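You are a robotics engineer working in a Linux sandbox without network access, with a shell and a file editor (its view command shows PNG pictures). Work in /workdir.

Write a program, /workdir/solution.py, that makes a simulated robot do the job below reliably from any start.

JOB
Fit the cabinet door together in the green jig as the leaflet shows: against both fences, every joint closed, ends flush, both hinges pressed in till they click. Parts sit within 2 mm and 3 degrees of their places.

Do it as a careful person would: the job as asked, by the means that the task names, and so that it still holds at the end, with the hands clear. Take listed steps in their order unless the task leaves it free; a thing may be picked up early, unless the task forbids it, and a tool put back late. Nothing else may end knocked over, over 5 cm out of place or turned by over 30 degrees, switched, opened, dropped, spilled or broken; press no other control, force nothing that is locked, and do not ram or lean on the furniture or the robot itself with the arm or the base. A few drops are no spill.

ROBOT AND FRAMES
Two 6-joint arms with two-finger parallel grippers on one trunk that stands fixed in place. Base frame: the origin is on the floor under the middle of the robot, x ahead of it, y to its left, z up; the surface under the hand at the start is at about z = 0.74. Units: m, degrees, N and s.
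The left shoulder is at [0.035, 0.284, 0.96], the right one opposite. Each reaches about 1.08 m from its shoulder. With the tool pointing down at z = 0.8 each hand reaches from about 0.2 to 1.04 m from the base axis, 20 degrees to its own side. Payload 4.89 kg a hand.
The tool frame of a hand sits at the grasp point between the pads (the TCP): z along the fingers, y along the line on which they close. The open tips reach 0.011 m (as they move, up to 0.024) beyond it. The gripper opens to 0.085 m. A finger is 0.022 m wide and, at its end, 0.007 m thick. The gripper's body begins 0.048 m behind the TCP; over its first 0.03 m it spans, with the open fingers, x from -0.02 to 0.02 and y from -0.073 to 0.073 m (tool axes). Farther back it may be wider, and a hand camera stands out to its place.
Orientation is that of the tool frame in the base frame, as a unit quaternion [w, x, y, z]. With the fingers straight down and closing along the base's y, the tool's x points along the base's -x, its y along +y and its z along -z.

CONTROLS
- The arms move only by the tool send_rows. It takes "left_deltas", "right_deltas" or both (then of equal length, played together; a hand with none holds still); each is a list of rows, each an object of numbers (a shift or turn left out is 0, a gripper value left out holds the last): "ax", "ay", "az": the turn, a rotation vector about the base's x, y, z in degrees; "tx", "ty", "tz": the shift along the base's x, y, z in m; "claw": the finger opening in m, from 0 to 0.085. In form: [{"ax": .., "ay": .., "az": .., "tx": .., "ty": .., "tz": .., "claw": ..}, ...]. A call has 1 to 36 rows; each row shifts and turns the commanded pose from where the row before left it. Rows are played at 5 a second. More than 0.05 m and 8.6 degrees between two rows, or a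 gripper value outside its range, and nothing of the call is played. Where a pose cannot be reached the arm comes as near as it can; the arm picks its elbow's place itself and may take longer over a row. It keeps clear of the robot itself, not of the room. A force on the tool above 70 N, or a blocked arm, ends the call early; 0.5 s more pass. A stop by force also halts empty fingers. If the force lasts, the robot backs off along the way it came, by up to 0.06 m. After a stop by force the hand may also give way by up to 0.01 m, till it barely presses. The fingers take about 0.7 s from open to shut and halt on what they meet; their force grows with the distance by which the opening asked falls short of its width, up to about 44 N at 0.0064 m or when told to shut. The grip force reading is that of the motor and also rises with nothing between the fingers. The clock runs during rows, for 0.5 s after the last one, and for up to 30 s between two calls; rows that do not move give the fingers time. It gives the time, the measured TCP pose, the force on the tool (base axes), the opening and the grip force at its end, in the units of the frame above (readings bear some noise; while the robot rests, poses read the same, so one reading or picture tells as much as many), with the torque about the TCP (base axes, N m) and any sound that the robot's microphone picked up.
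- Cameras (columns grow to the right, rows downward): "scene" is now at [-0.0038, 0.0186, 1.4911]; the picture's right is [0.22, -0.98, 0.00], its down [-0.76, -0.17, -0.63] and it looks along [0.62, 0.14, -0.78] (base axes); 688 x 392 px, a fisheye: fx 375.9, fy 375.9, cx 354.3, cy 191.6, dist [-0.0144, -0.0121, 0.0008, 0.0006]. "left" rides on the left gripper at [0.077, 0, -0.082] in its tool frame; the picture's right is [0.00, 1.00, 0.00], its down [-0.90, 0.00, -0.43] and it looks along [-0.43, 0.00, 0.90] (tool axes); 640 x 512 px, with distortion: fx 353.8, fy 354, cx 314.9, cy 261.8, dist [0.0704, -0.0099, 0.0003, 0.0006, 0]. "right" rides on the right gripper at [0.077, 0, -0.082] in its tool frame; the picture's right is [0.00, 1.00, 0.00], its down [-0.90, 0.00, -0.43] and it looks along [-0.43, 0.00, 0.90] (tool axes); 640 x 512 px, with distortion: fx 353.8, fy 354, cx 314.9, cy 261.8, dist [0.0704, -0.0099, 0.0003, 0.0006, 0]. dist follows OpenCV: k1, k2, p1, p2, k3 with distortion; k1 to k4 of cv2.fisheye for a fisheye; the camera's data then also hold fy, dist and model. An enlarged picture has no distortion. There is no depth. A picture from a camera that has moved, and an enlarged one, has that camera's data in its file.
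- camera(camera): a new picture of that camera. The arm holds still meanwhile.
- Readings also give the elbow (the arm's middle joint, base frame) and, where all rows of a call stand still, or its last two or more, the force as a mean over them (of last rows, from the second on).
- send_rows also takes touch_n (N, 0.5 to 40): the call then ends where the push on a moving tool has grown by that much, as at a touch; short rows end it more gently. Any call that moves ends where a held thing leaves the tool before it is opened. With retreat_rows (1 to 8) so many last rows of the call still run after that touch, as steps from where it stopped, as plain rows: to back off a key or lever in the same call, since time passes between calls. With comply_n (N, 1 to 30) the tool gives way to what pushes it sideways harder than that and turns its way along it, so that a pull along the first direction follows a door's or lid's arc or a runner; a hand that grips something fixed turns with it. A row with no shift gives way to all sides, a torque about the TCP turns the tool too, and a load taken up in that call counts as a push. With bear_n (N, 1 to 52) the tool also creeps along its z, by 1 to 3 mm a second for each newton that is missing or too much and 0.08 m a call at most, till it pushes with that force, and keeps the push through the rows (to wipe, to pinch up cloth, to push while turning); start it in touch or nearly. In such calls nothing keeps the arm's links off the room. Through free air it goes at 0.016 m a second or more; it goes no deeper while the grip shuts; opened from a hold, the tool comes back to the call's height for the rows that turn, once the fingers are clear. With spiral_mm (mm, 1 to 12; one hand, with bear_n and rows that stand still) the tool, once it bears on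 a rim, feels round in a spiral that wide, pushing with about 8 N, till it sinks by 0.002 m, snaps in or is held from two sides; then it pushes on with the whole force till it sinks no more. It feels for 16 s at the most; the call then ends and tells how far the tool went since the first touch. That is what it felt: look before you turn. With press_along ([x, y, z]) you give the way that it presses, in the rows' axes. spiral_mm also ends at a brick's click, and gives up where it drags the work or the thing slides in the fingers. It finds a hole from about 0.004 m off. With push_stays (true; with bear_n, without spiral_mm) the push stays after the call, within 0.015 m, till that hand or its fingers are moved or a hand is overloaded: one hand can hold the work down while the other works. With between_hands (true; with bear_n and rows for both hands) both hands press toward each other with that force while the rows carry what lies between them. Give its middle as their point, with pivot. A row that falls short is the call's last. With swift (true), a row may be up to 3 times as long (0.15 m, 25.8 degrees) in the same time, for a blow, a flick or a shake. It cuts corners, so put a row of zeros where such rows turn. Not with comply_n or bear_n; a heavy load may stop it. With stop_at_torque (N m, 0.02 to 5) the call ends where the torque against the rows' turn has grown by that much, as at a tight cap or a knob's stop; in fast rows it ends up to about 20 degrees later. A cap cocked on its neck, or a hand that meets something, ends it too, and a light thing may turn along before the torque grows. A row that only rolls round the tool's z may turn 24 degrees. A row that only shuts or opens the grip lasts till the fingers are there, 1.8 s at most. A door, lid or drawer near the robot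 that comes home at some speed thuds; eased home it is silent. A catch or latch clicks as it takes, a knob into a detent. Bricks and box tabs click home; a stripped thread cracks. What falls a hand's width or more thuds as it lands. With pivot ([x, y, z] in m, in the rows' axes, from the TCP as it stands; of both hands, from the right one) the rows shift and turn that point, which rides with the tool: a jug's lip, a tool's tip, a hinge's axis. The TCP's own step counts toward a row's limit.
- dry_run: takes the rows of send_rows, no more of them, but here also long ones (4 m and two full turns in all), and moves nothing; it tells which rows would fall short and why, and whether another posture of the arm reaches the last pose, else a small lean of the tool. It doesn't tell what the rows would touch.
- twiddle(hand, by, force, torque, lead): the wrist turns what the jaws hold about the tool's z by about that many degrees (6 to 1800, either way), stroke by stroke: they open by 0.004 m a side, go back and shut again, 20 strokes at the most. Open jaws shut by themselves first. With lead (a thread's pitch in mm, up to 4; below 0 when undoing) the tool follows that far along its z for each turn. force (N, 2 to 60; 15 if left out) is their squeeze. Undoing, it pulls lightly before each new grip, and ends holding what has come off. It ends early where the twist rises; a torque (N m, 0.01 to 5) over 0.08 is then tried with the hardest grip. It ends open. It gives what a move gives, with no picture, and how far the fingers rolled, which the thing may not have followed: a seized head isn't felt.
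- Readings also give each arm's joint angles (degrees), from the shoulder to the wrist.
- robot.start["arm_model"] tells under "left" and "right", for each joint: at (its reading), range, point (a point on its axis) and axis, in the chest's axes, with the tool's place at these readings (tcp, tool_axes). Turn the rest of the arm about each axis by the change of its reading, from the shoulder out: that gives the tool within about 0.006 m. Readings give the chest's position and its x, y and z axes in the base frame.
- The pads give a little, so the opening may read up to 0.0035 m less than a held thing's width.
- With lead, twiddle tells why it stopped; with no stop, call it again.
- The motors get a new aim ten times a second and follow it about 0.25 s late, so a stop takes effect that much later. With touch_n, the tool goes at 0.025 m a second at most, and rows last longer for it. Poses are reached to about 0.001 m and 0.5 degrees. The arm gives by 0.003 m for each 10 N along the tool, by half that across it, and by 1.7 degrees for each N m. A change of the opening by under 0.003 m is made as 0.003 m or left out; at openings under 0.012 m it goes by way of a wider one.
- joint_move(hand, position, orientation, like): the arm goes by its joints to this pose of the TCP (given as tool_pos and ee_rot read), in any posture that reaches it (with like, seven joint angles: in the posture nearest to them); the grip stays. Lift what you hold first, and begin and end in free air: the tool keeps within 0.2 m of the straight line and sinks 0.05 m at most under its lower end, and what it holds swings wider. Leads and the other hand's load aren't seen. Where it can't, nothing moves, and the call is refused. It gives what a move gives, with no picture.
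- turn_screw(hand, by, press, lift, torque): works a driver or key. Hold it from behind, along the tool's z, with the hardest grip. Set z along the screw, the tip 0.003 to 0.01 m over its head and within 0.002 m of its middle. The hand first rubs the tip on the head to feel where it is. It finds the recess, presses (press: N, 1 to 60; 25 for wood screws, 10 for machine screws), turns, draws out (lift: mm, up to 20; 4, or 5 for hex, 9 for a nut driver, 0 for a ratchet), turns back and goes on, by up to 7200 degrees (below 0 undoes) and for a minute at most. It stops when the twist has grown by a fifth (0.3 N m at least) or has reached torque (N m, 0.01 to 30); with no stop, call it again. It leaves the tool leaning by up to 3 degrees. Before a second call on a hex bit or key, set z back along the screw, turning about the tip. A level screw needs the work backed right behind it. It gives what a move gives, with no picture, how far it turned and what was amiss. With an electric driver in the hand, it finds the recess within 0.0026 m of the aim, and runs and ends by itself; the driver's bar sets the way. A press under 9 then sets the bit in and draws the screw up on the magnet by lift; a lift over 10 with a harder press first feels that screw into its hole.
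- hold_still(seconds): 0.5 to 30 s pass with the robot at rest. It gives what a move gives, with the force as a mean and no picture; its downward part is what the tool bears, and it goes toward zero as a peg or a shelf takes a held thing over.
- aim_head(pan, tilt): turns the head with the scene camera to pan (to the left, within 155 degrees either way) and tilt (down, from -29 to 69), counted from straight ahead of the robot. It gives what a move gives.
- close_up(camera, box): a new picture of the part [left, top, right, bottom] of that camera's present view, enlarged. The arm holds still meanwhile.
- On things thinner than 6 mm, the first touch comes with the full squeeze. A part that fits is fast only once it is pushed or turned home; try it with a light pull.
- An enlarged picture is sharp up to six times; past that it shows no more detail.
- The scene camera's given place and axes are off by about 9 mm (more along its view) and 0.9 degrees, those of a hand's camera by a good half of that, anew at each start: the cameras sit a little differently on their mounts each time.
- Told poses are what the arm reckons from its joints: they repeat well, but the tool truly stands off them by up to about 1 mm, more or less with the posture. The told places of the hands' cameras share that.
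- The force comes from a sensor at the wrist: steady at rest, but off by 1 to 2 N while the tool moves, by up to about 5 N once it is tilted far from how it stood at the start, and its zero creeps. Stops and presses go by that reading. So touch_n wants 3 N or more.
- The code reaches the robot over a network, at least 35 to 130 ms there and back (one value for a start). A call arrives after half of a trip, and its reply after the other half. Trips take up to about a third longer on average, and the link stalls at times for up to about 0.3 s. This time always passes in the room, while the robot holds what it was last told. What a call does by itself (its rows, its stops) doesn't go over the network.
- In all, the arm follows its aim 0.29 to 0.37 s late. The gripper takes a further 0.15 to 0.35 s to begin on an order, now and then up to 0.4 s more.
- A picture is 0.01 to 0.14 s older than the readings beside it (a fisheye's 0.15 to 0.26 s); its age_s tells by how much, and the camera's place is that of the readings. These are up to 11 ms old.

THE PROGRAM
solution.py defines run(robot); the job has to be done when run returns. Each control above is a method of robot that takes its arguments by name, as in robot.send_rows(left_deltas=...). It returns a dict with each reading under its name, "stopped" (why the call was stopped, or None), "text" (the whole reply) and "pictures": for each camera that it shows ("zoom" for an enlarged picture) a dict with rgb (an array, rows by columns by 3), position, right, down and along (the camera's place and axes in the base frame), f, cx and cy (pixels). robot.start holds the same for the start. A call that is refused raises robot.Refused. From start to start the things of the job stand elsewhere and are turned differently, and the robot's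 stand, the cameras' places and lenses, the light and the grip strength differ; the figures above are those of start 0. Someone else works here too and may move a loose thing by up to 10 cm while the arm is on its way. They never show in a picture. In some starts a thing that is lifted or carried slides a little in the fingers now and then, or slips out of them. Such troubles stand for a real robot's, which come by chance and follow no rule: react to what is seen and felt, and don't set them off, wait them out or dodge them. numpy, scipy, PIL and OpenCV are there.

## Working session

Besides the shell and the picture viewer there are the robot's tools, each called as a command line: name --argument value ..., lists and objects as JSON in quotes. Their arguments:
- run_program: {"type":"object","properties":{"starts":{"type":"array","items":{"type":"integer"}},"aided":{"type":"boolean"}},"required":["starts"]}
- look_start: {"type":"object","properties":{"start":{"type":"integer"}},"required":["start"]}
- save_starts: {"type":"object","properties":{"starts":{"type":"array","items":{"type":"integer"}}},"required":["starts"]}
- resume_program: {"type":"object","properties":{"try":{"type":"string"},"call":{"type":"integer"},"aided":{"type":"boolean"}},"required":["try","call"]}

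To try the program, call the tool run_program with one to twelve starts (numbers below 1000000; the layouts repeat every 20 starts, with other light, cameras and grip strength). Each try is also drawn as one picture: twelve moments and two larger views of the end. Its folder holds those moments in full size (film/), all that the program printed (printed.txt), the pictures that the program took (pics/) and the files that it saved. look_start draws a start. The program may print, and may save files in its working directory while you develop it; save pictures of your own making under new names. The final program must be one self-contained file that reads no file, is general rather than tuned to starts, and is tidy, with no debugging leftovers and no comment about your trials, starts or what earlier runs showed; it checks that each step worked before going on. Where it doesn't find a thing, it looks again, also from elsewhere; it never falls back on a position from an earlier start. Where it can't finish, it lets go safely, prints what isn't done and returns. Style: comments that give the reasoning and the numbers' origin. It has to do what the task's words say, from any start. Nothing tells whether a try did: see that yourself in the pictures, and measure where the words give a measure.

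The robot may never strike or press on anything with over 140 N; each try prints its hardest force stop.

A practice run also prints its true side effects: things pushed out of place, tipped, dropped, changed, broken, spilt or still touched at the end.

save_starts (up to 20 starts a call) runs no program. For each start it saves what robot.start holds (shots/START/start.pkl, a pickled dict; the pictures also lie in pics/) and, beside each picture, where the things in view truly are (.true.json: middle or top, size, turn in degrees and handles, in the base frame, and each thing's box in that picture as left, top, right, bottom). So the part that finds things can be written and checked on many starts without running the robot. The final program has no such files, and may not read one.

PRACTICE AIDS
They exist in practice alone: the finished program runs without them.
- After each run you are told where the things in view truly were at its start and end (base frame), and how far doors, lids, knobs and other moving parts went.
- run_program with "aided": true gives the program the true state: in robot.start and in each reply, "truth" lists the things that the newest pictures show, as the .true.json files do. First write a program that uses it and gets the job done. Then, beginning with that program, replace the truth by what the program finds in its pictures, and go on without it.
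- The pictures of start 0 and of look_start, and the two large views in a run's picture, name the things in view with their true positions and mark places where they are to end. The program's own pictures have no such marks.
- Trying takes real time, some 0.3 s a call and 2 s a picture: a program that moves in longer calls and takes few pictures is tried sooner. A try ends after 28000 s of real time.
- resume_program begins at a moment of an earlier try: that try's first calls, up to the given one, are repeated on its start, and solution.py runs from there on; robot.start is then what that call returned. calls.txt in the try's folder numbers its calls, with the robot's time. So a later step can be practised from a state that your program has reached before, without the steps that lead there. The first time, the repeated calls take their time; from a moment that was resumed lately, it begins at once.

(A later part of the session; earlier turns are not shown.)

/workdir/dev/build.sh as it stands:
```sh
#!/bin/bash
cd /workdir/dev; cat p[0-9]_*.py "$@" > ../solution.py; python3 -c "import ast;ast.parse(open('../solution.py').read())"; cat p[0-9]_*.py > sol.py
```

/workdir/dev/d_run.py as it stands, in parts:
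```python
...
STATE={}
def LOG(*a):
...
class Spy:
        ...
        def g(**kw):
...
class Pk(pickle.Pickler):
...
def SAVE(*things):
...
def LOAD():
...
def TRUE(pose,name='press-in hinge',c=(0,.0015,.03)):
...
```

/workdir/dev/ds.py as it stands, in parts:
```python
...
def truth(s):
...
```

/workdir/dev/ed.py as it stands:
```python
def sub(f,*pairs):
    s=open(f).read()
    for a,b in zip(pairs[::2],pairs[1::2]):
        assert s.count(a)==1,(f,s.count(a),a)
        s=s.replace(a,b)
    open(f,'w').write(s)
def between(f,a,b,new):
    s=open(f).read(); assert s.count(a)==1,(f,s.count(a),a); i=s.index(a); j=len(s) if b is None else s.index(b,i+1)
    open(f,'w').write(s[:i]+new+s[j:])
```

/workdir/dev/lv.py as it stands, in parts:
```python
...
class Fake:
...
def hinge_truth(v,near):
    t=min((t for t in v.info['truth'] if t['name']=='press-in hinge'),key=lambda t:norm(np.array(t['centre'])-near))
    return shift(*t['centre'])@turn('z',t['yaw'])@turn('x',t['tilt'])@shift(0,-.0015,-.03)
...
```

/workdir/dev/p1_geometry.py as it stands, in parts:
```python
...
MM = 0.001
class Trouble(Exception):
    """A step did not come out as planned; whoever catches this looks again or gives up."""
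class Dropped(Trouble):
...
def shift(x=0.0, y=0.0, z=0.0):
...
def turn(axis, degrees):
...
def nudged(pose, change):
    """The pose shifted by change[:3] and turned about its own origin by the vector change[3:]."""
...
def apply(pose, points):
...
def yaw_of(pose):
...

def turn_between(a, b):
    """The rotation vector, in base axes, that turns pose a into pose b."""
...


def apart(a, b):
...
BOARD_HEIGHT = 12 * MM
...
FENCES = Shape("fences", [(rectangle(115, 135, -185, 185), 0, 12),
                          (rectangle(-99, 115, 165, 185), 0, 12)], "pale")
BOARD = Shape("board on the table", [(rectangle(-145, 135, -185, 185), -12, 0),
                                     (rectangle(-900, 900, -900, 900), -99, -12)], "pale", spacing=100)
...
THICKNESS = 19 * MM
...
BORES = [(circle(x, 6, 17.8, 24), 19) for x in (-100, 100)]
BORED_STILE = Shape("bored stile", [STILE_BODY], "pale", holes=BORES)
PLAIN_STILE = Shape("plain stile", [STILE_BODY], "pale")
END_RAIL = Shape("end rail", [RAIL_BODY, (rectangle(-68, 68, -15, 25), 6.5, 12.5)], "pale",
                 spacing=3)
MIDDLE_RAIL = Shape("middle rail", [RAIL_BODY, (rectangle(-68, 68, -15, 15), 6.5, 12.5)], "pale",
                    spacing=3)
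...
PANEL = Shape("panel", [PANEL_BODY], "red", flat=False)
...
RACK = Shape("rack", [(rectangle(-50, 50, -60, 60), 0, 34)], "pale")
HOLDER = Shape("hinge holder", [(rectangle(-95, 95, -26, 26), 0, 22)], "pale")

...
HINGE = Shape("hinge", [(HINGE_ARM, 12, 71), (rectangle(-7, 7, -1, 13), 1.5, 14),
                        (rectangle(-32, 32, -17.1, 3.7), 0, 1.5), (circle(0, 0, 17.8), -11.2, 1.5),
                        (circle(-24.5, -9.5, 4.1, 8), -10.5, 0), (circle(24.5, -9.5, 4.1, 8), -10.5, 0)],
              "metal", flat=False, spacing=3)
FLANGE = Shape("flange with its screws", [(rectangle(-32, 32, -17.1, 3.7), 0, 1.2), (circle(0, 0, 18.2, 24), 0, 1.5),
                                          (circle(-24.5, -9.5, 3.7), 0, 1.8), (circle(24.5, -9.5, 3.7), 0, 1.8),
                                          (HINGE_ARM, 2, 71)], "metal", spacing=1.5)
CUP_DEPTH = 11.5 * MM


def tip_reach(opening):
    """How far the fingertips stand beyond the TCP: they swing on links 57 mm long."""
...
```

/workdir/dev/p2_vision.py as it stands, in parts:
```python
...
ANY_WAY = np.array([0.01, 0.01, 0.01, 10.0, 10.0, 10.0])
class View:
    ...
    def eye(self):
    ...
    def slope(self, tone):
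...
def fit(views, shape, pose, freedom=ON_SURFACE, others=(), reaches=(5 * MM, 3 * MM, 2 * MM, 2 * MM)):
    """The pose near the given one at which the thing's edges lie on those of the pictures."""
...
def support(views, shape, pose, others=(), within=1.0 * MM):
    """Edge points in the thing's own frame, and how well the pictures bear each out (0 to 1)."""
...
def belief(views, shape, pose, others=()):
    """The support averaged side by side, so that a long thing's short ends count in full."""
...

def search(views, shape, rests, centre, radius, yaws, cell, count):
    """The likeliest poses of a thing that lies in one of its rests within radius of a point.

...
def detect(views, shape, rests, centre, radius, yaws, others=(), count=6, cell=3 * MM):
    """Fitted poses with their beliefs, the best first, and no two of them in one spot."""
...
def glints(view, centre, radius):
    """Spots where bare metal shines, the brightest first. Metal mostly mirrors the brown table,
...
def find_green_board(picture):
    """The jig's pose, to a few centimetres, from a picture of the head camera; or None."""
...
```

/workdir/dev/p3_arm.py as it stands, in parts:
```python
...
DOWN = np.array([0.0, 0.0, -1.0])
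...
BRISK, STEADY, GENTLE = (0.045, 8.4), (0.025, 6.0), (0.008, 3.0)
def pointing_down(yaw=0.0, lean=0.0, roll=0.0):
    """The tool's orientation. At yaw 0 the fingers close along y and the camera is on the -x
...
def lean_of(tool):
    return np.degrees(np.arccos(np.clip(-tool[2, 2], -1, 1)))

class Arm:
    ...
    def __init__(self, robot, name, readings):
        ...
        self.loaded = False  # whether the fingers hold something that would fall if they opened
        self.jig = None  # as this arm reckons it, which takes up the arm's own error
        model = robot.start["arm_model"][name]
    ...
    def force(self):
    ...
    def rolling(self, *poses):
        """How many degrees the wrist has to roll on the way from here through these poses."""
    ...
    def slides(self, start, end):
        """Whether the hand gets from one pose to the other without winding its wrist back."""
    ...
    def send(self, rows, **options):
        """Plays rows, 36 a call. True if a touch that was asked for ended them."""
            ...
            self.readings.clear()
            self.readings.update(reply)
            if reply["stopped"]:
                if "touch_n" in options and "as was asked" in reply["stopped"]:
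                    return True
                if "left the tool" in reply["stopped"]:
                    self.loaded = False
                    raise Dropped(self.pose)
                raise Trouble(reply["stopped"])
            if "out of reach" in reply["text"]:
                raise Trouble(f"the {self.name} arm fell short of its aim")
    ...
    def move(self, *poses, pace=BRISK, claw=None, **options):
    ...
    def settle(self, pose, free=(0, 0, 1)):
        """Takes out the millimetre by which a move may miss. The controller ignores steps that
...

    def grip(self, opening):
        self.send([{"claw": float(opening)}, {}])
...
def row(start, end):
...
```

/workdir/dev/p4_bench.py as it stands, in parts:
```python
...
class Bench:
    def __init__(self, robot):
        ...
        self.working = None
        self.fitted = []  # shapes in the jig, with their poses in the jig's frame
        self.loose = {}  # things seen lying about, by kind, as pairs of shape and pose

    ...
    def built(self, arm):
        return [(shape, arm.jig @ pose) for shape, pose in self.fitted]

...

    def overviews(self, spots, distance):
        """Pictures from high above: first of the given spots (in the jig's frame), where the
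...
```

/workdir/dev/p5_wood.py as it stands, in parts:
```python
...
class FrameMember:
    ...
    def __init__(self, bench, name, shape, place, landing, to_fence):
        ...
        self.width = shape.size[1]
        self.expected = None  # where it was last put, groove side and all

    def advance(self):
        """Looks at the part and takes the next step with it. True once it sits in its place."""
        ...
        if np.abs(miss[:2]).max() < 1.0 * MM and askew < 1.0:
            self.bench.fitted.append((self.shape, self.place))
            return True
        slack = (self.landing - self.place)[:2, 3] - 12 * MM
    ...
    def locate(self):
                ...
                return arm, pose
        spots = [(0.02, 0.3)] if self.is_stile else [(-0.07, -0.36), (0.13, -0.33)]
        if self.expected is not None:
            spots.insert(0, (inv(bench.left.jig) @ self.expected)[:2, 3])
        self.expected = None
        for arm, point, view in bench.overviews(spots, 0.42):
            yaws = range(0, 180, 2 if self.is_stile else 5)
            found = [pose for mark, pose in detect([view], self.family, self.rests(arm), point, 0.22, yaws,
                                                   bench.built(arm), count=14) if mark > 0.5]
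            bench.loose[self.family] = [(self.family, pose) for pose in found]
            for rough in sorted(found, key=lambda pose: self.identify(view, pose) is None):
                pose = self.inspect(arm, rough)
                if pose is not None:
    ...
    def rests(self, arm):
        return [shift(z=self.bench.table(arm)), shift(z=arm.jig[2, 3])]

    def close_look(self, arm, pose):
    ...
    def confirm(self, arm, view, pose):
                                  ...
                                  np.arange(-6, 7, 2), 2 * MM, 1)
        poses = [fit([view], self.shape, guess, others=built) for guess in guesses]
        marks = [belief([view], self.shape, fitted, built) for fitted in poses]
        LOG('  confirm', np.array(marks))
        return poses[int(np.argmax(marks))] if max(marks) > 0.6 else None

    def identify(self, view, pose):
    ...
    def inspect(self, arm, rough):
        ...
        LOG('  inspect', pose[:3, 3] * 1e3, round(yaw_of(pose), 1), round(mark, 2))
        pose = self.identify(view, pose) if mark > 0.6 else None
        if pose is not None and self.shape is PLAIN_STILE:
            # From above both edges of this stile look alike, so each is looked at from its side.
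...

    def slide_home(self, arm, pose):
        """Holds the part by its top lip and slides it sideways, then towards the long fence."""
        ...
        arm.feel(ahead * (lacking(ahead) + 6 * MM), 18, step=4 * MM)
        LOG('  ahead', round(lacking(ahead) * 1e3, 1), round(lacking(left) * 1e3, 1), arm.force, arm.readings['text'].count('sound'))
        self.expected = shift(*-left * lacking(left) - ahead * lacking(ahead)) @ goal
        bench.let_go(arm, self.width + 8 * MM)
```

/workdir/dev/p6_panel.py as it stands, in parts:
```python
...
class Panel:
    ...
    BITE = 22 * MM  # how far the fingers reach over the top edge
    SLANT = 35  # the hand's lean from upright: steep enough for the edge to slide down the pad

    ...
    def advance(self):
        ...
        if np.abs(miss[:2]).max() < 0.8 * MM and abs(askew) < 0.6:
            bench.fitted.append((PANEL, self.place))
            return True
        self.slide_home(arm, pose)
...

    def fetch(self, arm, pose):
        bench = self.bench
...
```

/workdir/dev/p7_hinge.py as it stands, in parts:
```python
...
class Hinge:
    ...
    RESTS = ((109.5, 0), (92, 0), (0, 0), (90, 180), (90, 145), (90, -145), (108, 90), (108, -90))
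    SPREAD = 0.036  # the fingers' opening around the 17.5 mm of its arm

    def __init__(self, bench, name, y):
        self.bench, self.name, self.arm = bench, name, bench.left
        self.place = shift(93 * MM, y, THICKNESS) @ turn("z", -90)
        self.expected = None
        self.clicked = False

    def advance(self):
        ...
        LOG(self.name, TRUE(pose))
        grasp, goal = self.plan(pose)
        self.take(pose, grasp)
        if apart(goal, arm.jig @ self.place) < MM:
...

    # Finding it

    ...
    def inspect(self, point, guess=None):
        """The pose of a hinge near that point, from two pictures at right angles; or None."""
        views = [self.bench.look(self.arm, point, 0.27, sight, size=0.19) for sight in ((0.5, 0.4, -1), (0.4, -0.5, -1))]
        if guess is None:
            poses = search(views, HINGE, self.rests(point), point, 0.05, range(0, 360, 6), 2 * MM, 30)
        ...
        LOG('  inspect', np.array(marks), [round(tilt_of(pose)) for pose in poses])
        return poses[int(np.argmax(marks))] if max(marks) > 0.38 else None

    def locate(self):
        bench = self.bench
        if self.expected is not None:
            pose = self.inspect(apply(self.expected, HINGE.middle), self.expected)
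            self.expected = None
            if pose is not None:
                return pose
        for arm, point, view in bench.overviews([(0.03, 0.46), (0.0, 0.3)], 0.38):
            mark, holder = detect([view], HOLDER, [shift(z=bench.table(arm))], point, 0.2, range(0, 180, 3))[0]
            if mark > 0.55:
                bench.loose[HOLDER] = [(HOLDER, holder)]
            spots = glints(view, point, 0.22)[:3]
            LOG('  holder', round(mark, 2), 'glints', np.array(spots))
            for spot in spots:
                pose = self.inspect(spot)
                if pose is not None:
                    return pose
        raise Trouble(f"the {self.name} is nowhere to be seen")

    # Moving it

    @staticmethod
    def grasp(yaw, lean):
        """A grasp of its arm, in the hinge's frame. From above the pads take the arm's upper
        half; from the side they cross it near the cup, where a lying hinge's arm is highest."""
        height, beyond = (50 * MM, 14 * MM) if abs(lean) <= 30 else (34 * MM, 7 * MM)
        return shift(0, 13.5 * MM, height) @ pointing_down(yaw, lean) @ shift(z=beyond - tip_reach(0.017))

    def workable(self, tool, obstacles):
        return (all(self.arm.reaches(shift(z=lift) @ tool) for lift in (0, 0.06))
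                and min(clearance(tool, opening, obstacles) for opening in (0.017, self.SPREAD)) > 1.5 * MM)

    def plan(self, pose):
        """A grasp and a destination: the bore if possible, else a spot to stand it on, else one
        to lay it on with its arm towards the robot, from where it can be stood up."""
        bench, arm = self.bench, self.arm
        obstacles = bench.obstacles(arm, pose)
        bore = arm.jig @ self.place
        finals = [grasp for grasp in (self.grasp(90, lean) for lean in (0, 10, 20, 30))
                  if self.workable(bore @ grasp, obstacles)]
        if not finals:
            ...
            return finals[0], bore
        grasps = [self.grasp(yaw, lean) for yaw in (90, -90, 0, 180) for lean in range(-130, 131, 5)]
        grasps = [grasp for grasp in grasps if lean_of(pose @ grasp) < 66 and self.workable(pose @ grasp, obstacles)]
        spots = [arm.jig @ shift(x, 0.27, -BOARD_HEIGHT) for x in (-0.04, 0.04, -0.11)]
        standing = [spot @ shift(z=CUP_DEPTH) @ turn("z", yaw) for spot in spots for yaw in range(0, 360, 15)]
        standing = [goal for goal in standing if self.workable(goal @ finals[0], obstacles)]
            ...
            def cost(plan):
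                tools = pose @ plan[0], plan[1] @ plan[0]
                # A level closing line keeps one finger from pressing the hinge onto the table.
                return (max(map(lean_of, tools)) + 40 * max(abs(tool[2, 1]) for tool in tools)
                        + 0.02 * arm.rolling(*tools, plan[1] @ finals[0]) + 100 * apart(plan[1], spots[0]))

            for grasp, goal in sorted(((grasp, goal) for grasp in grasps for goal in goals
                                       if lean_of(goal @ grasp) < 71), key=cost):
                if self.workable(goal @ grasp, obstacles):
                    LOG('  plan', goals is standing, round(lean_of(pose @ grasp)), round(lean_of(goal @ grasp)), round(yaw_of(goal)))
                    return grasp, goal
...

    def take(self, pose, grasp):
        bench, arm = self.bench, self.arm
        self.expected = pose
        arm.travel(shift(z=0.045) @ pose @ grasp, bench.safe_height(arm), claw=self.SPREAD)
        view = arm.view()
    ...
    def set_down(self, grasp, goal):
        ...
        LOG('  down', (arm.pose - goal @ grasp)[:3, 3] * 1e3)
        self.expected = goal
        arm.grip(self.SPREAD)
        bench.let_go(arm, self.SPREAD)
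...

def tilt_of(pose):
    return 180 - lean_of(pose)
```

```bash
cd /workdir/dev
python3 - <<'EOF'
from ed import *
sub('p3_arm.py',"""            self.readings.update(reply)
""","""            self.readings.update(reply)
            self.heard += str(reply.get("heard", ""))
""",
"""        self.jig = None  # as this""","""        self.heard = ""
        self.jig = None  # as this""",
"""                if "left the tool" in reply["stopped"]:
                    self.loaded = False
                    raise Dropped(self.pose)
                raise Trouble(reply["stopped"])
""","""                if "left the tool" not in reply["stopped"]:
                    raise Trouble(reply["stopped"])
                if not self.loaded:
                    return True  # the fingertips only came off something that they had pressed on
                self.loaded = False
                raise Dropped(self.pose)
""",
"""    def grip(self, opening):""","""    def relax(self):
        \"\"\"Takes back two thirds of the present push; the arm gives 0.4 mm for each newton.\"\"\"
        self.send([row(np.eye(4), shift(*self.force * 0.27 * MM))])

    def grip(self, opening):""")
sub('p5_wood.py',"""        bench.let_go(arm, self.width + 8 * MM)
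""","""        if norm(arm.force) > 7:
            arm.relax()
        bench.let_go(arm, self.width + 8 * MM)
""",", arm.readings['text'].count('sound'))",")")
sub('p4_bench.py',"""        self.fitted = []  # shapes in the jig, with their poses in the jig's frame
""","""        self.fitted = []  # the parts that sit in their places
""",
"[(shape, arm.jig @ pose) for shape, pose in self.fitted]","[(part.shape, arm.jig @ part.place) for part in self.fitted]",
"""    def overviews(""","""    def stereo(self, arm, point, distance, size=None):
        \"\"\"Two pictures of the point from directions some 45 degrees apart.\"\"\"
        return [self.look(arm, point, distance, sight, size) for sight in ((0.45, 0.45, -1), (0.45, -0.45, -1))]

    def overviews(""")
sub('p5_wood.py',"""            self.bench.fitted.append((self.shape, self.place))
""","",
"""        self.expected = None  # where it was last put, groove side and all
""","""        self.expected = None  # where it was last put, groove side and all
        self.fell_at = None  # where it left the fingers, if it may now lie anyhow
""")
between('p5_wood.py',"        if self.expected is not None:\n            arm = bench.nearest","        for arm, point, view in bench.overviews","""        spots = [(0.02, 0.3)] if self.is_stile else [(-0.07, -0.36), (0.13, -0.33)]
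        if self.fell_at is not None:
            spots.insert(0, apply(inv(bench.left.jig), self.fell_at)[:2])
        elif self.expected is not None:
            arm = bench.nearest_arm(self.expected[:3, 3])
            pose = self.confirm(arm, self.close_look(arm, self.expected), self.expected)
            if pose is not None:
                return arm, pose
            spots.insert(0, (inv(arm.jig) @ self.expected)[:2, 3])
        self.expected = None
""")
sub('p5_wood.py',"""        return [shift(z=self.bench.table(arm)), shift(z=arm.jig[2, 3])]
""","""        \"\"\"It may lie on the table, on the board, or on top of the door.\"\"\"
        return [shift(z=arm.jig[2, 3] + level) for level in (-BOARD_HEIGHT, 0, THICKNESS)]
""",
"""        pose = self.identify(view, pose) if mark > 0.6 else None
""","""        if self.fell_at is not None or mark < 0.7:
            # It may lie propped on something, and only more pictures give its height and slope.
            views = [view] + self.bench.stereo(arm, pose[:3, 3], 0.3)
            slanted = [fit(views, self.family, nudged(pose, [0, 0, z, *pitch * pose[:3, 1]]), ANY_WAY,
                           reaches=np.array([8, 6, 4, 3, 2, 2]) * MM)
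                       for z in (0, -0.01, 0.01) for pitch in (0, -7, 7)]
            mark, pose = likeliest(views, self.family, slanted, built)
            LOG('  slanted', round(mark, 2), TRUE(pose, self.shape.name, self.shape.middle * [0, 0, 0] + [0, 0, .0095]))
        pose = self.identify(view, pose) if mark > 0.55 else None
""",
"""        poses = [fit([view], self.shape, guess, others=built) for guess in guesses]
        marks = [belief([view], self.shape, fitted, built) for fitted in poses]
        LOG('  confirm', np.array(marks))
        return poses[int(np.argmax(marks))] if max(marks) > 0.6 else None
""","""        mark, pose = likeliest([view], self.shape, [fit([view], self.shape, guess, others=built) for guess in guesses], built)
        LOG('  confirm', round(mark, 2))
        return pose if mark > 0.6 else None
""",
"""        self.expected = pose
        arm.travel(shift(z=0.035)""","""        self.expected = pose
        arm.travel(shift(z=0.035)""",
"""        self.expected = goal
        bench.let_go(arm, self.width + 4 * MM)""","""        self.expected, self.fell_at = goal, None
        bench.let_go(arm, self.width + 4 * MM)""",
"""        self.expected = pose
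        arm.travel(shift(z=0.012)""","""        self.expected, self.fell_at = pose, None
        arm.travel(shift(z=0.012)""")
sub('p2_vision.py',"def search(",'''def likeliest(views, shape, poses, others=()):
    return max(((belief(views, shape, pose, others), pose) for pose in poses), key=lambda pair: pair[0])


def search(''')

# hinge
between('p7_hinge.py',"        self.expected = None\n        self.clicked","    # Finding it",'''        self.shape = HINGE
        self.expected = self.fell_at = None
        self.clicked = False

    def advance(self):
        """Looks at the hinge and takes the next step with it. True once it has clicked home."""
        pose = self.locate()
        LOG(self.name, TRUE(pose))
        bore = self.arm.jig @ self.place
        if norm((pose - bore)[:2, 3]) < 4 * MM and pose[2, 3] < bore[2, 3] + 8 * MM and norm(turn_between(pose, bore)) < 8:
            if self.clicked:
                return True
            self.press(bore)
            return False
        grasp, goal = self.plan(pose)
        self.take(pose, grasp)
        if apart(goal, bore) < MM:
            self.press(self.insert(grasp))
        else:
            self.set_down(grasp, goal)
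        return False

''')
sub('p7_hinge.py',"        views = [self.bench.look(self.arm, point, 0.27, sight, size=0.19) for sight in ((0.5, 0.4, -1), (0.4, -0.5, -1))]\n",
"        views = self.bench.stereo(self.arm, point, 0.27, 0.19)\n","if max(marks) > 0.38 else None","if max(marks) > 0.5 else None")
between('p7_hinge.py',"    def locate(self):","    def workable(",'''    def locate(self):
        bench, arm = self.bench, self.arm
        spots = [(0.03, 0.46), (0.0, 0.3)]
        if self.fell_at is not None:
            spots.insert(0, apply(inv(arm.jig), self.fell_at)[:2])
        elif self.expected is not None:
            pose = self.inspect(apply(self.expected, HINGE.middle), self.expected)
            if pose is not None:
                return pose
            spots.insert(0, (inv(arm.jig) @ self.expected)[:2, 3])
        self.expected = self.fell_at = None
        for _, point, view in bench.overviews(spots, 0.38):
            mark, holder = detect([view], HOLDER, [shift(z=bench.table(arm))], point, 0.2, range(0, 180, 3))[0]
            if mark > 0.6:
                bench.loose[HOLDER] = [(HOLDER, holder)]
            fitted = [pose[:3, 3] for shape, pose in bench.built(arm) if shape is HINGE]
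            shines = [spot for spot in glints(view, point, 0.22) if all(norm(spot - at) > 0.06 for at in fitted)]
            LOG('  holder', round(mark, 2), 'glints', np.array(shines).ravel())
            found = []
            for spot in shines[:3]:
                pose = self.inspect(spot) if len(found + fitted) < 2 else None
                if pose is not None and all(norm(pose[:3, 3] - at) > 0.02 for at in fitted + [p[:3, 3] for p in found]):
                    found.append(pose)
            if found:
                # One that stands is taken first, as it is the more in the way.
                found.sort(key=lambda pose: tilt_of(pose) > 45)
                bench.loose[HINGE] = [(HINGE, pose) for pose in found]
                return found[0]
        raise Trouble(f"the {self.name} is nowhere to be seen")

    # Moving it

    @staticmethod
    def grasp(yaw, lean, short=0.0):
        """A grasp of its arm, in the hinge's frame. From above the pads take the arm's upper
        half; from the side they cross it near the cup, where a lying hinge's arm is highest."""
        height, beyond = (50 * MM, 14 * MM) if abs(lean) <= 30 else (34 * MM, 7 * MM)
        return shift(0, ARM_AXIS, height) @ pointing_down(yaw, lean) @ shift(z=beyond - short - tip_reach(0.017))

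    def spots(self):
        """Free table between the jig and the holder, where the stiles have lain."""
        return [self.arm.jig @ shift(x, 0.27, -BOARD_HEIGHT) for x in (-0.04, 0.04, -0.11)]

    def carrying_height(self):
        """As low as the door and the other hinge allow, since a hinge that falls bounces far.
        It hangs 72 mm below the TCP at most."""
        tops = [apply(pose, shape.points)[:, 2].max() for shape, pose in self.bench.loose.get(HINGE, [])]
        return max(tops + [self.arm.jig[2, 3] + THICKNESS]) + 0.095

''')
between('p7_hinge.py',"        grasps = [self.grasp(yaw, lean) for yaw in (90","        standing = [spot","""        grasps = []
        for yaw, lean in itertools.product((90, -90, 0, 180), range(-130, 131, 5)):
            options = [self.grasp(yaw, lean, short * MM) for short in (0, 4, 7, 10)]
            if lean_of(pose @ options[0]) < 66:
                grasps += itertools.islice((grasp for grasp in options if self.workable(pose @ grasp, obstacles)), 1)
        spots = self.spots()
""")
sub('p7_hinge.py',"""        grasp, goal = self.plan(pose)
        self.take""","""        pose = self.levelled(pose)
        grasp, goal = self.plan(pose)
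        self.take""",
"""    def spots(self):""",'''    @staticmethod
    def levelled(pose):
        """The pose into which closing fingers roll a hinge that lies on an edge of its arm."""
        if tilt_of(pose) < 45:
            return pose
        roll = (np.degrees(np.arctan2(pose[2, 1], pose[2, 0])) + 45) % 90 - 45
        return pose @ shift(y=ARM_AXIS) @ turn("z", roll) @ shift(y=-ARM_AXIS)

    def spots(self):''',
"""                # A level closing line keeps one finger from pressing the hinge onto the table.
                return (max(map(lean_of, tools)) + 40 * max(abs(tool[2, 1]) for tool in tools)
                        + 0.02 * arm.rolling(*tools, plan[1] @ finals[0]) + 100 * apart(plan[1], spots[0]))
""","""                return max(map(lean_of, tools)) + 0.02 * arm.rolling(*tools) + 100 * apart(plan[1], spots[0])
""","LOG('  plan', goals is standing,","LOG('  plan', round(tilt_of(goal)),")
sub('p7_hinge.py',"""        pose = self.levelled(pose)
        grasp, goal = self.plan(pose)
        self.take(pose, grasp)""","""        grasp, goal = self.plan(self.levelled(pose))
        self.take(pose, self.levelled(pose) @ grasp)""")
between('p7_hinge.py',"    def take(self, pose, grasp):",None,'''    def take(self, pose, tool):
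        bench, arm = self.bench, self.arm
        self.expected = pose
        arm.travel(shift(z=0.045) @ tool, bench.safe_height(arm), claw=self.SPREAD)
        view = arm.view()
        mark = support([view], HINGE, fit([view], HINGE, pose, reaches=(2 * MM, MM)))[1].mean()
        LOG('  last look', round(mark, 2))
        if mark < 0.35:
            raise Trouble(f"the {self.name} is no longer where it was")
        if arm.move(tool, pace=GENTLE, touch_n=7):
            raise Trouble(f"something is in the way of the fingers at the {self.name}")
        arm.settle(tool)
        arm.grip(0.0)
        LOG('  took', arm.opening, arm.force)
        if not 0.011 < arm.opening < 0.024:
            raise Trouble(f"the fingers missed the {self.name}")
        bench.pick_up(arm, pose)
        self.clicked = False
        arm.move(shift(z=0.016) @ arm.pose, pace=GENTLE)

    def set_down(self, grasp, goal):
        arm = self.arm
        arm.travel(shift(z=0.018) @ goal @ grasp, self.carrying_height())
        arm.feel([0, 0, -0.028], 3)
        LOG('  down', (arm.pose - goal @ grasp)[:3, 3] * 1e3)
        self.expected = goal
        self.bench.let_go(arm, self.SPREAD)

    def insert(self, grasp):
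        """Measures flange and bore in one picture, so that the camera's errors cancel, and
        lowers the cup into the bore. Gives the bore's pose."""
        bench, arm = self.bench, self.arm
        bore = arm.jig @ self.place
        # From here the camera sees the bore in front of the flange.
        arm.travel(bore @ shift(0, 0.022, 0.045) @ grasp, self.carrying_height())
        held = arm.pose @ inv(grasp)
        view = arm.view(apply(held, [0, -0.015, 0]), 0.12)
        flanges = [fit([view], FLANGE, held @ shift(0, y * MM, z * MM), np.array([0.01, 0.002, 0.01, 1, 1, 1]),
                       reaches=np.array([3, 2, 2, 1, 1, 0.5, 0.5]) * MM) for y in range(-9, 10, 3) for z in (0, -6)]
        marks = [support([view], FLANGE, flange, within=0.4 * MM)[1].mean() for flange in flanges]
        slip = (flanges[int(np.argmax(marks))] - held)[:3, 3]
        stile = next(pose for shape, pose in bench.built(arm) if shape is BORED_STILE)
        seen = fit([view], BORED_STILE, stile, others=[(HINGE, shift(*slip) @ held)], reaches=(3 * MM, 2 * MM, MM, MM))
        LOG('  in hand', slip * 1e3, round(max(marks), 2), 'bore', (seen @ inv(stile) @ bore - bore)[:3, 3] * 1e3, TRUE(held))
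        bore = seen @ inv(stile) @ bore
        seated = shift(*-slip) @ bore @ grasp
        above = shift(z=CUP_DEPTH + 3 * MM) @ seated
        arm.move(above, pace=STEADY)
        arm.settle(above)
        arm.heard = ""
        self.expected = bore
        arm.feel([0, 0, -0.02], 4)
        LOG('  down', (arm.pose - seated)[:3, 3] * 1e3, arm.force)
        # The cup drops in freely till 2 to 4 mm are left; on the rim all its depth is left.
        if (arm.pose - seated)[2, 3] > 8 * MM:
            arm.send([{}] * 3, bear_n=10, spiral_mm=3, press_along=DOWN.tolist())
            LOG('  spiral', (arm.pose - seated)[:3, 3] * 1e3, arm.force)
        if (arm.pose - seated)[2, 3] > 8 * MM:
            self.set_down(grasp, self.spots()[0] @ shift(z=CUP_DEPTH) @ turn("z", -90))
            raise Trouble(f"the {self.name} did not enter its bore")
        arm.grip(self.OVER_DOWELS)
        arm.loaded = False
        return bore

    def press(self, bore):
        """Presses on the flange with a fingertip over each dowel, harder step by step, till the
        hinge clicks. The hand leans, so that the palm passes the hinge's arm."""
        bench, arm = self.bench, self.arm
        above = bore @ at_tips([0, 6 * MM, 14 * MM], self.OVER_DOWELS, 90, 20)
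        if apart(arm.pose, above) < 0.04:
            arm.move(above, pace=STEADY)
        else:
            arm.travel(above, bench.safe_height(arm), claw=self.OVER_DOWELS)
        arm.feel([0, 0, -0.018], 4)
        depth = 0.0
        # A step adds some 7 N; the task gives 45 N as the most that a push fit takes.
        while not ("snap" in arm.heard or "click" in arm.heard) and arm.force[2] < 54 and depth < 0.05:
            arm.send([{"tz": -2.5 * MM}] * 2)
            depth += 5 * MM
        LOG('  pressed', (arm.pose - above)[:3, 3] * 1e3, arm.force, arm.heard)
        self.clicked = "snap" in arm.heard or "click" in arm.heard
        self.expected = bore
        arm.send([{"tz": depth / 4}] * 4)
        arm.move(shift(z=0.03) @ arm.pose, pace=STEADY)


''')
sub('p7_hinge.py',"of its arm\n","of its arm\n    OVER_DOWELS = 0.042\n")
sub('p1_geometry.py',"CUP_DEPTH = 11.5 * MM\n","CUP_DEPTH = 11.5 * MM\nARM_AXIS = 13.5 * MM\n","def turn_between(",'''def tilt_of(pose):
    return np.degrees(np.arccos(np.clip(pose[2, 2], -1, 1)))


def turn_between(''')
sub('p3_arm.py',"    return np.degrees(np.arccos(np.clip(-tool[2, 2], -1, 1)))","    return 180 - tilt_of(tool)")

# panel
between('p6_panel.py',"    def fetch(self, arm, pose):","    def slide_home(",'''    def plan_fetch(self, arm, pose):
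        """The hand's pose on the panel, and how the panel is then let down: the frame of the
        edge that it stands on, its length from there, and the hand's yaw and lean on it."""
        bench = self.bench
        around, at_jig = bench.obstacles(arm, pose), [(BOARD, arm.jig), (FENCES, arm.jig)] + bench.built(arm)
        options = []
        for quarter, along, yaw, lean, roll in itertools.product(
                range(4), (0, -0.02, 0.02), (0, 180), range(-50, 51, 10), (0, -8, 8, -16, 16, -24, 24)):
            length = PANEL.size[1 - quarter % 2]
            edge = pose @ shift(z=3 * MM) @ turn("z", 90 * quarter) @ turn("x", -90) @ shift(z=length / 2)
            tool = edge @ turn("x", roll) @ turn("z", yaw) @ at_tips([along, 0, -self.BITE], 6 * MM, 0, lean)
            if lean_of(tool) < 66:
                cost = lean_of(tool) + abs(lean) + 5 * abs(roll) + 1000 * abs(along) + 0.02 * arm.rolling(tool)
                options.append((cost, tool, length, along, lean))
        for _, tool, length, along, lean in sorted(options, key=lambda option: option[0]):
            if not (arm.reaches(tool) and arm.reaches(shift(z=0.035) @ tool) and clearance(tool, self.SPREAD, around) > MM):
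                continue
            # Its lower edge is stood on the pad, 5 mm from the pad's far side.
            foot = (arm.jig @ self.LANDING @ self.place @ turn("z", 0 if length < 0.12 else -90)
                    @ shift(y=length / 2 - self.SHOVE))
            for yaw in (0, 180):
                hold = functools.partial(self.hold, foot, length, along, yaw, lean)
                leaning, flat = hold(90 - self.SLANT, self.BITE, 6 * MM), hold(0, 0, 0.04)
                if (arm.slides(shift(z=0.03) @ leaning, flat) and arm.slides(tool, leaning) | (yaw == 180)
                        and clearance(flat, 0.04, at_jig) > 0):
                    LOG('  plan', round(lean_of(tool)), length, along, lean, yaw)
                    return tool, hold
        raise Trouble(f"the {self.name} is out of reach")

    def hold(self, foot, length, along, yaw, lean, angle, overlap, opening, shove=0.0):
        """The hand's pose when the panel stands at an angle to its pad, shoved on by so much,
        and its top edge lies on the lower finger, `overlap` from the tip."""
        edge = apply(shift(y=shove) @ turn("x", -angle), [0, -length, 0])
        return (foot @ shift(*edge) @ turn("x", self.SLANT) @ shift(y=opening / 2) @ turn("z", yaw)
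                @ at_tips([along, 0, -overlap], opening, 0, lean))

    def fetch(self, arm, pose):
        bench = self.bench
        tool, hold = self.plan_fetch(arm, pose)
        arm.travel(arm.raised(tool @ shift(z=-0.035), 0), bench.safe_height(arm), claw=self.SPREAD)
        view = arm.view()
        seen = fit([view], PANEL, pose, reaches=(3 * MM, 2 * MM))
        LOG('  last look', (seen - pose)[:3, 3] * 1e3, round(support([view], PANEL, seen)[1].mean(), 2))
        if arm.move(tool, pace=GENTLE, touch_n=5):
            raise Trouble("something is in the way of the fingers at the panel")
        arm.settle(tool)
        arm.grip(0.0)
        LOG('  took', arm.opening, arm.force)
        if arm.opening < 1.5 * MM:
            raise Trouble("the fingers missed the panel")
        bench.pick_up(arm, pose)
        arm.move(shift(z=0.032) @ arm.pose, pace=GENTLE)
        leaning = hold(90 - self.SLANT, self.BITE, 6 * MM)
        arm.travel(shift(z=0.03) @ leaning, bench.safe_height(arm) + 0.08, pace=STEADY)
        LOG(arm.view() and TRUE(arm.pose @ inv(tool) @ pose, 'door panel', (0, 0, .003)))
        arm.feel([0, 0, -0.04], 3, step=3 * MM)
        LOG('  down', (arm.pose - leaning)[:3, 3] * 1e3, arm.opening, arm.force)
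        self.expected, self.fell_at = arm.jig @ self.LANDING @ self.place, None
        self.let_down(arm, hold)

    def let_down(self, arm, hold):
        """Opens, and lowers the finger under the panel along the arc of the panel's top edge,
        drawing it out so that the edge leaves the fingertip just as the panel lies flat. Once it
        is too flat to slide off the pad by itself, the finger shoves it on to its landing spot."""
        arm.grip(0.02)
        arm.loaded = False
        arc = ((44, 16, 0), (35, 15, 0), (26, 13, 0), (18, 11, 0), (11, 9, 0), (7, 7, 0.5), (3, 4, 1), (0, 0, 1),
               (0, 0, 0.4))
        stops = [hold(angle, overlap * MM, 0.04, share * self.SHOVE) for angle, overlap, share in arc]
        arm.move(*stops, pace=GENTLE, claw=0.04)
        arm.move(shift(z=0.04) @ stops[-1], pace=STEADY)

''')
sub('p6_panel.py',"""        self.expected = None

    def advance""","""        self.shape = PANEL
        self.expected = self.fell_at = None

    def advance""","            bench.fitted.append((PANEL, self.place))\n","",
"    SLANT = 35","    SPREAD = 0.03\n    SLANT = 35",
"""        bench = self.bench
        if self.expected is None:
""","""        bench = self.bench
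        if self.fell_at is not None:
            point = np.r_[self.fell_at[:2], bench.left.jig[2, 3]]
            bench.look(bench.right, point, 0.42)
            bench.stereo(bench.right, point, 0.33)
            raise SystemExit('panel dropped')
        if self.expected is None:
""",
"""                if (arm.slides(shift(z=0.03) @ leaning, flat) and arm.slides(tool, leaning) | (yaw == 180)
                        and clearance(flat, 0.04, at_jig) > 0):
""","""                if arm.slides(shift(z=0.03) @ leaning, flat) and clearance(flat, 0.04, at_jig) > 0:
""","0.02 * arm.rolling(tool)\n","0.02 * arm.rolling(tool, shift(z=0.2) @ arm.jig @ pointing_down())\n")
EOF
cat > p8_job.py <<'EOF'
# ---------------------------------------------------------------------------------------------
# The job
# ---------------------------------------------------------------------------------------------

def leaflet(bench):
    """The parts in the leaflet's order. Their places follow from the fences and their sizes."""
    return [FrameMember(bench, "bored stile", BORED_STILE, shift(0.087) @ turn("z", -90), (-12.5, -12), True),
            FrameMember(bench, "first end rail", END_RAIL, shift(0, 0.14), (-30, -12.5), True),
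            Panel(bench, "first panel", 0.07),
            FrameMember(bench, "middle rail", MIDDLE_RAIL, shift(), (-86, -12.5), False),
            Panel(bench, "second panel", -0.07),
            FrameMember(bench, "second end rail", END_RAIL, shift(0, -0.14) @ turn("z", 180), (-86, -13), False),
            FrameMember(bench, "plain stile", PLAIN_STILE, shift(-0.087) @ turn("z", 90), (-24, -12), True),
            Hinge(bench, "first hinge", -0.1),
            Hinge(bench, "second hinge", 0.1)]


def complete(bench, part):
    """Works on a part till it is seen in its place. Three rounds do when nothing goes wrong."""
    for _ in range(10):
        SAVE(bench, part)
        try:
            if part.advance():
                bench.fitted.append(part)
                return
        except Trouble as trouble:
            print(f"{part.name}: {trouble}; looking again")
            LOG('TROUBLE', trouble)
            if isinstance(trouble, Dropped):
                part.fell_at = trouble.point
            bench.recover()
    raise Trouble(f"the {part.name} could not be fitted")


def assemble(bench, parts):
    for part in parts:
        if part not in bench.fitted:
            complete(bench, part)


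EOF
python3 - <<'EOF'
from ed import *
between('d_run.py',"def SAVE(","def LOAD","""def SAVE(bench,part):
    r=STATE['r']; LOG('--',part.name)
    if not os.path.exists('start.pkl'): pickle.dump(r.start,open('start.pkl','wb'))
    with open(f'state_{r.n}.pkl','wb') as f: Pk(f).dump((bench,STATE['steps']))
""")
between('d_run.py',"      steps=[FrameMember(","      if os.path.exists('/workdir/dev/only","      steps=leaflet(bench)\n")
between('d_run.py',"    try:\n      while steps:","def TRUE","""    STATE['steps']=steps
    try: assemble(bench,steps)
    except (Trouble,SystemExit) as e: LOG('GAVE UP',e); print(e)
    else: bench.look(bench.left,bench.left.jig[:3,3],.34,yaw=0); SAVE(bench,steps[-1])
""")
EOF
rm only.txt; ./build.sh d_run.py
cat > t9.py <<'EOF'
from lv import *
import json,glob,re,time,sys
import ds
sol.LOG=lambda *a: OUT.append(' '.join(map(str,a[1:])))
for s in map(int,sys.argv[1:]):
    f=Fake(s); g=find_green_board(f.start['pictures']['scene'])
    if g is None: print(s,'no board'); continue
    jig=shift(round((g[0,3]-.025)/.05)*.05+.025,round(g[1,3]/.05)*.05,.752)
    b=bench(s,jig); b.working=b.left; P=leaflet(b); T=ds.truth(s); OUT=[]
    def poses(name,post): return [shift(*t['centre'])@turn('z',t['yaw'])@turn('x',t.get('tilt',0) if 'press' in name else 0)@post for t in T if t['name']==name]
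    wood={n:poses(n,shift(z=-.0095)@turn('z',90 if 'rail' in n else 0)) for n in('bored stile','plain stile','end rail','middle rail')}
    pc=[np.array(t['centre']) for t in T if t['name']=='door panel']; pan=[]
    if len(pc)==2:
        d=pc[1]-pc[0]; yaw=np.degrees(np.arctan2(d[1],d[0]))+90; pan=[shift(*c)@turn('z',yaw)@turn('x',90)@shift(z=-.003) for c in sorted(pc,key=lambda c:norm(c-b.right.base))]
        b.loose[RACK]=[(RACK,shift(*(pc[0]+pc[1])[:2]/2,.74)@turn('z',yaw))]
    H=poses('press-in hinge',shift(0,-.0015,-.03))
    b.loose.update({PLAIN_STILE:[(PLAIN_STILE,p) for p in wood['bored stile']+wood['plain stile']],MIDDLE_RAIL:[(MIDDLE_RAIL,p) for p in wood['end rail']+wood['middle rail']],PANEL:[(PANEL,p) for p in pan],HINGE:[(HINGE,p) for p in H],HOLDER:[(HOLDER,p) for p in poses('hinge holder',shift(z=-.011))]})
    for part in P:
        L=pan if part.shape is PANEL else H if part.shape is HINGE else wood[part.shape.name]
        if L:
            p=L.pop(0); arm=b.nearest_arm(p[:3,3]); t=time.time()
            try: part.plan(p) if part.shape is HINGE else part.plan_fetch(arm,p) if part.shape is PANEL else part.plan_carry(arm,p)
            except Trouble as e: OUT.append(f'FAIL {part.name} {p[:2,3]} {yaw_of(p):.0f}')
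            if time.time()-t>3: OUT[-1]+=f' ({time.time()-t:.0f}s)'
            b.pick_up(arm,p)
        else: OUT.append('-')
        b.fitted.append(part)
    print(s,jig[:2,3],'|'.join(o.replace('0 0.002 False','.').replace('0 0.106 0 0 0','.') for o in OUT))
EOF
export OMP_NUM_THREADS=1; python3 t9.py $(seq 0 9) > /tmp/o0 2>&1 & python3 t9.py $(seq 10 19) >/tmp/o1 2>&1; wait; cat /tmp/o0 /tmp/o1
```

```text
0 [0.78 0.1 ] 0 -1.0 False|1.|.|2.|.|.|.|110 0 0 -90|0 55 55 135
1 [0.73 0.1 ] .|.|.|.|.|.|.|110 0 0 -90|110 0 0 -90
2 [0.78 0.2 ] 0 -1.0 False|0 0.002 True|.|.|.|.|.|0 50 60 -135|0 47 45 -90
3 [0.63 0.  ] .|.|.|.|.|.|.|0 55 55 -45|110 0 0 -90
4 [0.63 0.15] .|.|.|.|.|.|.|0 47 45 -45|FAIL second hinge [0.68 0.67] -5
5 [0.73 0.05] .|.|.|.|.|.|14..|0 55 55 30|0 40 70 15
6 [0.73 0.  ] .|.|.|.|.|.|.|0 50 60 -135|110 0 0 -90
7 [0.73 0.05] .|.|.|.|.|.|.|110 0 0 -90|110 0 0 -90
8 [0.83 0.1 ] .|3.|.|.|30 0.106 0 30 0|.|.|0 47 45 45|110 0 0 -90
9 [0.83 0.1 ] 14..|3.|.|.|16 0.106 0 0 0|.|.|FAIL first hinge [0.69 0.54] 23|110 0 0 -90
10 [0.73 0.15] 58.0 0.002 True|10 0.002 True|.|.|.|.|.|0 47 45 -30|0 40 70 -45
11 [0.73 0.05] 2.|.|.|.|.|.|.|110 0 0 -90|110 0 0 -90
12 [0.73 0.05] .|.|.|0 -1.0 False|.|.|.|0 55 55 75|0 55 55 -45
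13 [ 0.78 -0.05] 1.|.|.|.|.|.|.|110 0 0 -90|110 0 0 -90
14 [0.73 0.05] .|.|.|.|.|.|.|0 47 45 -60
15 [0.68 0.05] .|.|.|.|.|.|.|0 47 45 30|0 45 65 -120
16 [0.73 0.05] .|.|.|.|.|.|.|0 50 60 -165|110 0 0 -90
17 [0.73 0.1 ] 0 -1.0 False|.|.|.|.|2.|.|0 40 70 -45
18 [ 0.68 -0.05] .|.|.|.|.|.|.|0 55 55 30|110 0 0 -90
19 [0.83 0.15] .|0 0.002 True|.|.|10 0.106 0 10 0|.|.|0 47 45 45|0 45 65 -15
```

```bash
cd /workdir/dev; python3 - <<'EOF'
from ed import *
between('p7_hinge.py',"    def grasp(yaw, lean, short=0.0):","    @staticmethod\n    def levelled",'''    def grasp(yaw, lean, height, beyond):
        """A grasp of its arm, in the hinge's frame: the fingers cross the arm's axis at that
        height, and their tips reach so far beyond it (both in mm)."""
        return shift(0, ARM_AXIS, height * MM) @ pointing_down(yaw, lean) @ shift(z=beyond * MM - tip_reach(0.017))

''')
sub('p7_hinge.py',"self.grasp(90, lean) for","self.grasp(90, lean, 50, 14) for",
"""            options = [self.grasp(yaw, lean, short * MM) for short in (0, 4, 7, 10)]
""","""            # A lying hinge's arm is highest near the cup; shallower grasps keep off the holder.
            options = [self.grasp(yaw, lean, height, beyond) for beyond in (7, 3, 0, -3)
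                       for height in (34, 22, 50) if height > 30 or abs(lean) > 70]
""","            for grasp, goal in sorted(((grasp, goal) for grasp in grasps for goal in goals\n",
"            for grasp, goal in sorted(((grasp, goal) for grasp in grasps for goal in goals\n")
s=open('t9.py').read().replace("    b=bench(s,jig)","    if s in(0,2,17): jig[1,3]-=.05\n    b=bench(s,jig)")
open('t9.py','w').write(s)
EOF
./build.sh d_run.py; python3 t9.py 0 2 4 9 17
```

```text
0 [0.78 0.05] .|.|.|2.|.|.|.|110 0 0 -90|0 55 55 135
2 [0.78 0.15] .|3.|.|.|.|.|.|0 50 60 -135|0 47 45 -90
4 [0.63 0.15] .|.|.|.|.|.|.|0 47 45 -45|110 0 0 -90
9 [0.83 0.1 ] 14..|3.|.|.|16 0.106 0 0 0|.|.|0 54 55 45|110 0 0 -90
17 [0.73 0.05] .|.|.|.|.|2.|.|110 0 0 -90
```

run_program --starts '[4,9,10]' --aided true

```text
start 4: the program ran to its end; ended at 493 s after 275 calls; force stops 0; side effects: none; picture: runs/017_start4/film.png
truly, at the start (base frame, m): bored stile middle [0.645, 0.389, 0.749], turned -4.0 degrees; plain stile middle [0.67, 0.5, 0.749], turned 1.0 degrees; end rail middle [0.556, -0.141, 0.749], turned -128.0 degrees; middle rail middle [0.514, -0.346, 0.749], turned -1.0 degrees; end rail middle [0.632, -0.353, 0.749], turned -133.0 degrees; door panel middle [0.674, -0.139, 0.801], turned 0.0 degrees; door panel middle [0.744, -0.146, 0.801], turned 0.0 degrees; press-in hinge middle [0.501, 0.637, 0.759], turned -33.0 degrees; press-in hinge middle [0.677, 0.643, 0.749], turned -5.0 degrees; panel holder middle [0.709, -0.142, 0.757], turned -95.0 degrees; hinge holder middle [0.559, 0.62, 0.751], turned 11.0 degrees
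truly, at the end (base frame, m): bored stile middle [0.712, 0.15, 0.761], turned -90.0 degrees; plain stile middle [0.67, 0.5, 0.749], turned 1.0 degrees; end rail middle [0.556, -0.141, 0.749], turned -128.0 degrees; middle rail middle [0.539, 0.137, 0.761], turned 90.0 degrees; end rail middle [0.625, 0.29, 0.761], turned -90.0 degrees; door panel middle [0.625, 0.22, 0.761], turned -90.0 degrees; door panel middle [0.744, -0.146, 0.801], turned -6.0 degrees; press-in hinge middle [0.501, 0.637, 0.759], turned -33.0 degrees; press-in hinge middle [0.677, 0.643, 0.749], turned -5.0 degrees; hinge holder middle [0.559, 0.62, 0.751], turned 11.0 degrees; panel holder middle [0.709, -0.142, 0.757], turned -95.0 degrees; leaflet middle [0.961, 0.221, 0.873], turned -101.0 degrees
the middle rail could not be fitted

start 9: the program ran to its end; ended at 555 s after 314 calls; force stops 0; side effects: none; picture: runs/017_start9/film.png
truly, at the start (base frame, m): bored stile middle [0.837, 0.333, 0.749], turned 1.0 degrees; plain stile middle [0.872, 0.442, 0.749], turned 1.0 degrees; end rail middle [0.799, -0.219, 0.749], turned -21.0 degrees; middle rail middle [0.641, -0.121, 0.749], turned 4.0 degrees; end rail middle [0.71, -0.384, 0.749], turned -17.0 degrees; door panel middle [0.939, -0.245, 0.801], turned 0.0 degrees; door panel middle [1.009, -0.239, 0.801], turned 0.0 degrees; press-in hinge middle [0.705, 0.511, 0.749], turned 23.0 degrees; press-in hinge middle [0.842, 0.612, 0.749], turned 62.0 degrees; panel holder middle [0.974, -0.242, 0.757], turned -85.0 degrees; hinge holder middle [0.82, 0.53, 0.751], turned 0.0 degrees
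truly, at the end (base frame, m): 
first end rail: the first end rail is no longer where it was; looking again
the middle rail could not be fitted

start 10: the program ran to its end; ended at 1560 s after 925 calls; force stops 0; side effects: none; picture: runs/017_start10/film.png
truly, at the start (base frame, m): bored stile middle [0.742, 0.381, 0.749], turned -2.0 degrees; plain stile middle [0.802, 0.49, 0.749], turned -173.0 degrees; end rail middle [0.964, -0.189, 0.749], turned 137.0 degrees; middle rail middle [0.626, -0.202, 0.749], turned 156.0 degrees; end rail middle [0.636, -0.374, 0.749], turned 55.0 degrees; door panel middle [0.769, -0.124, 0.801], turned 90.0 degrees; door panel middle [0.839, -0.118, 0.801], turned 90.0 degrees; press-in hinge middle [0.76, 0.616, 0.759], turned -40.0 degrees; hinge holder middle [0.743, 0.585, 0.751], turned 0.0 degrees; leaflet middle [1.07, 0.141, 0.873], turned -95.0 degrees
truly, at the end (base frame, m): bored stile middle [0.812, 0.15, 0.761], turned -90.0 degrees; plain stile middle [0.802, 0.49, 0.749], turned -173.0 degrees; end rail middle [0.964, -0.189, 0.749], turned 137.0 degrees; middle rail middle [0.635, -0.094, 0.765], turned 45.0 degrees; end rail middle [0.725, 0.29, 0.761], turned -90.0 degrees; door panel middle [0.725, 0.221, 0.761], turned -90.0 degrees; door panel middle [0.839, -0.118, 0.801], turned 13.0 degrees; press-in hinge middle [0.618, 0.696, 0.749], turned -137.0 degrees; press-in hinge middle [0.76, 0.616, 0.759], turned -40.0 degrees; hinge holder middle [0.743, 0.585, 0.751], turned 0.0 degrees; panel holder middle [0.804, -0.121, 0.757], turned -85.0 degrees
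bored stile: a part slipped out of the fingers; looking again
bored stile: the fingers missed the bored stile; looking again
bored stile: the fingers missed the bored stile; looking again
bored stile: the fingers missed the bored stile; looking again
middle rail: a part slipped out of the fingers; looking again
middle rail: the middle rail is nowhere to be seen; looking again
middle rail: the middle rail is nowhere to be seen; looking again
middle rail: the middle rail is nowhere to be seen; looking again
middle rail: the middle rail is nowhere to be seen; looking again
middle rail: the middle rail is nowhere to be seen; looking again
middle rail: the middle rail is nowhere to be seen; looking again
middle rail: the middle rail is nowhere to be seen; looking again
middle rail: the middle rail is nowhere to be seen; looking again
middle rail: the middle rail is nowhere to be seen; looking again
the middle rail could not be fitted
```

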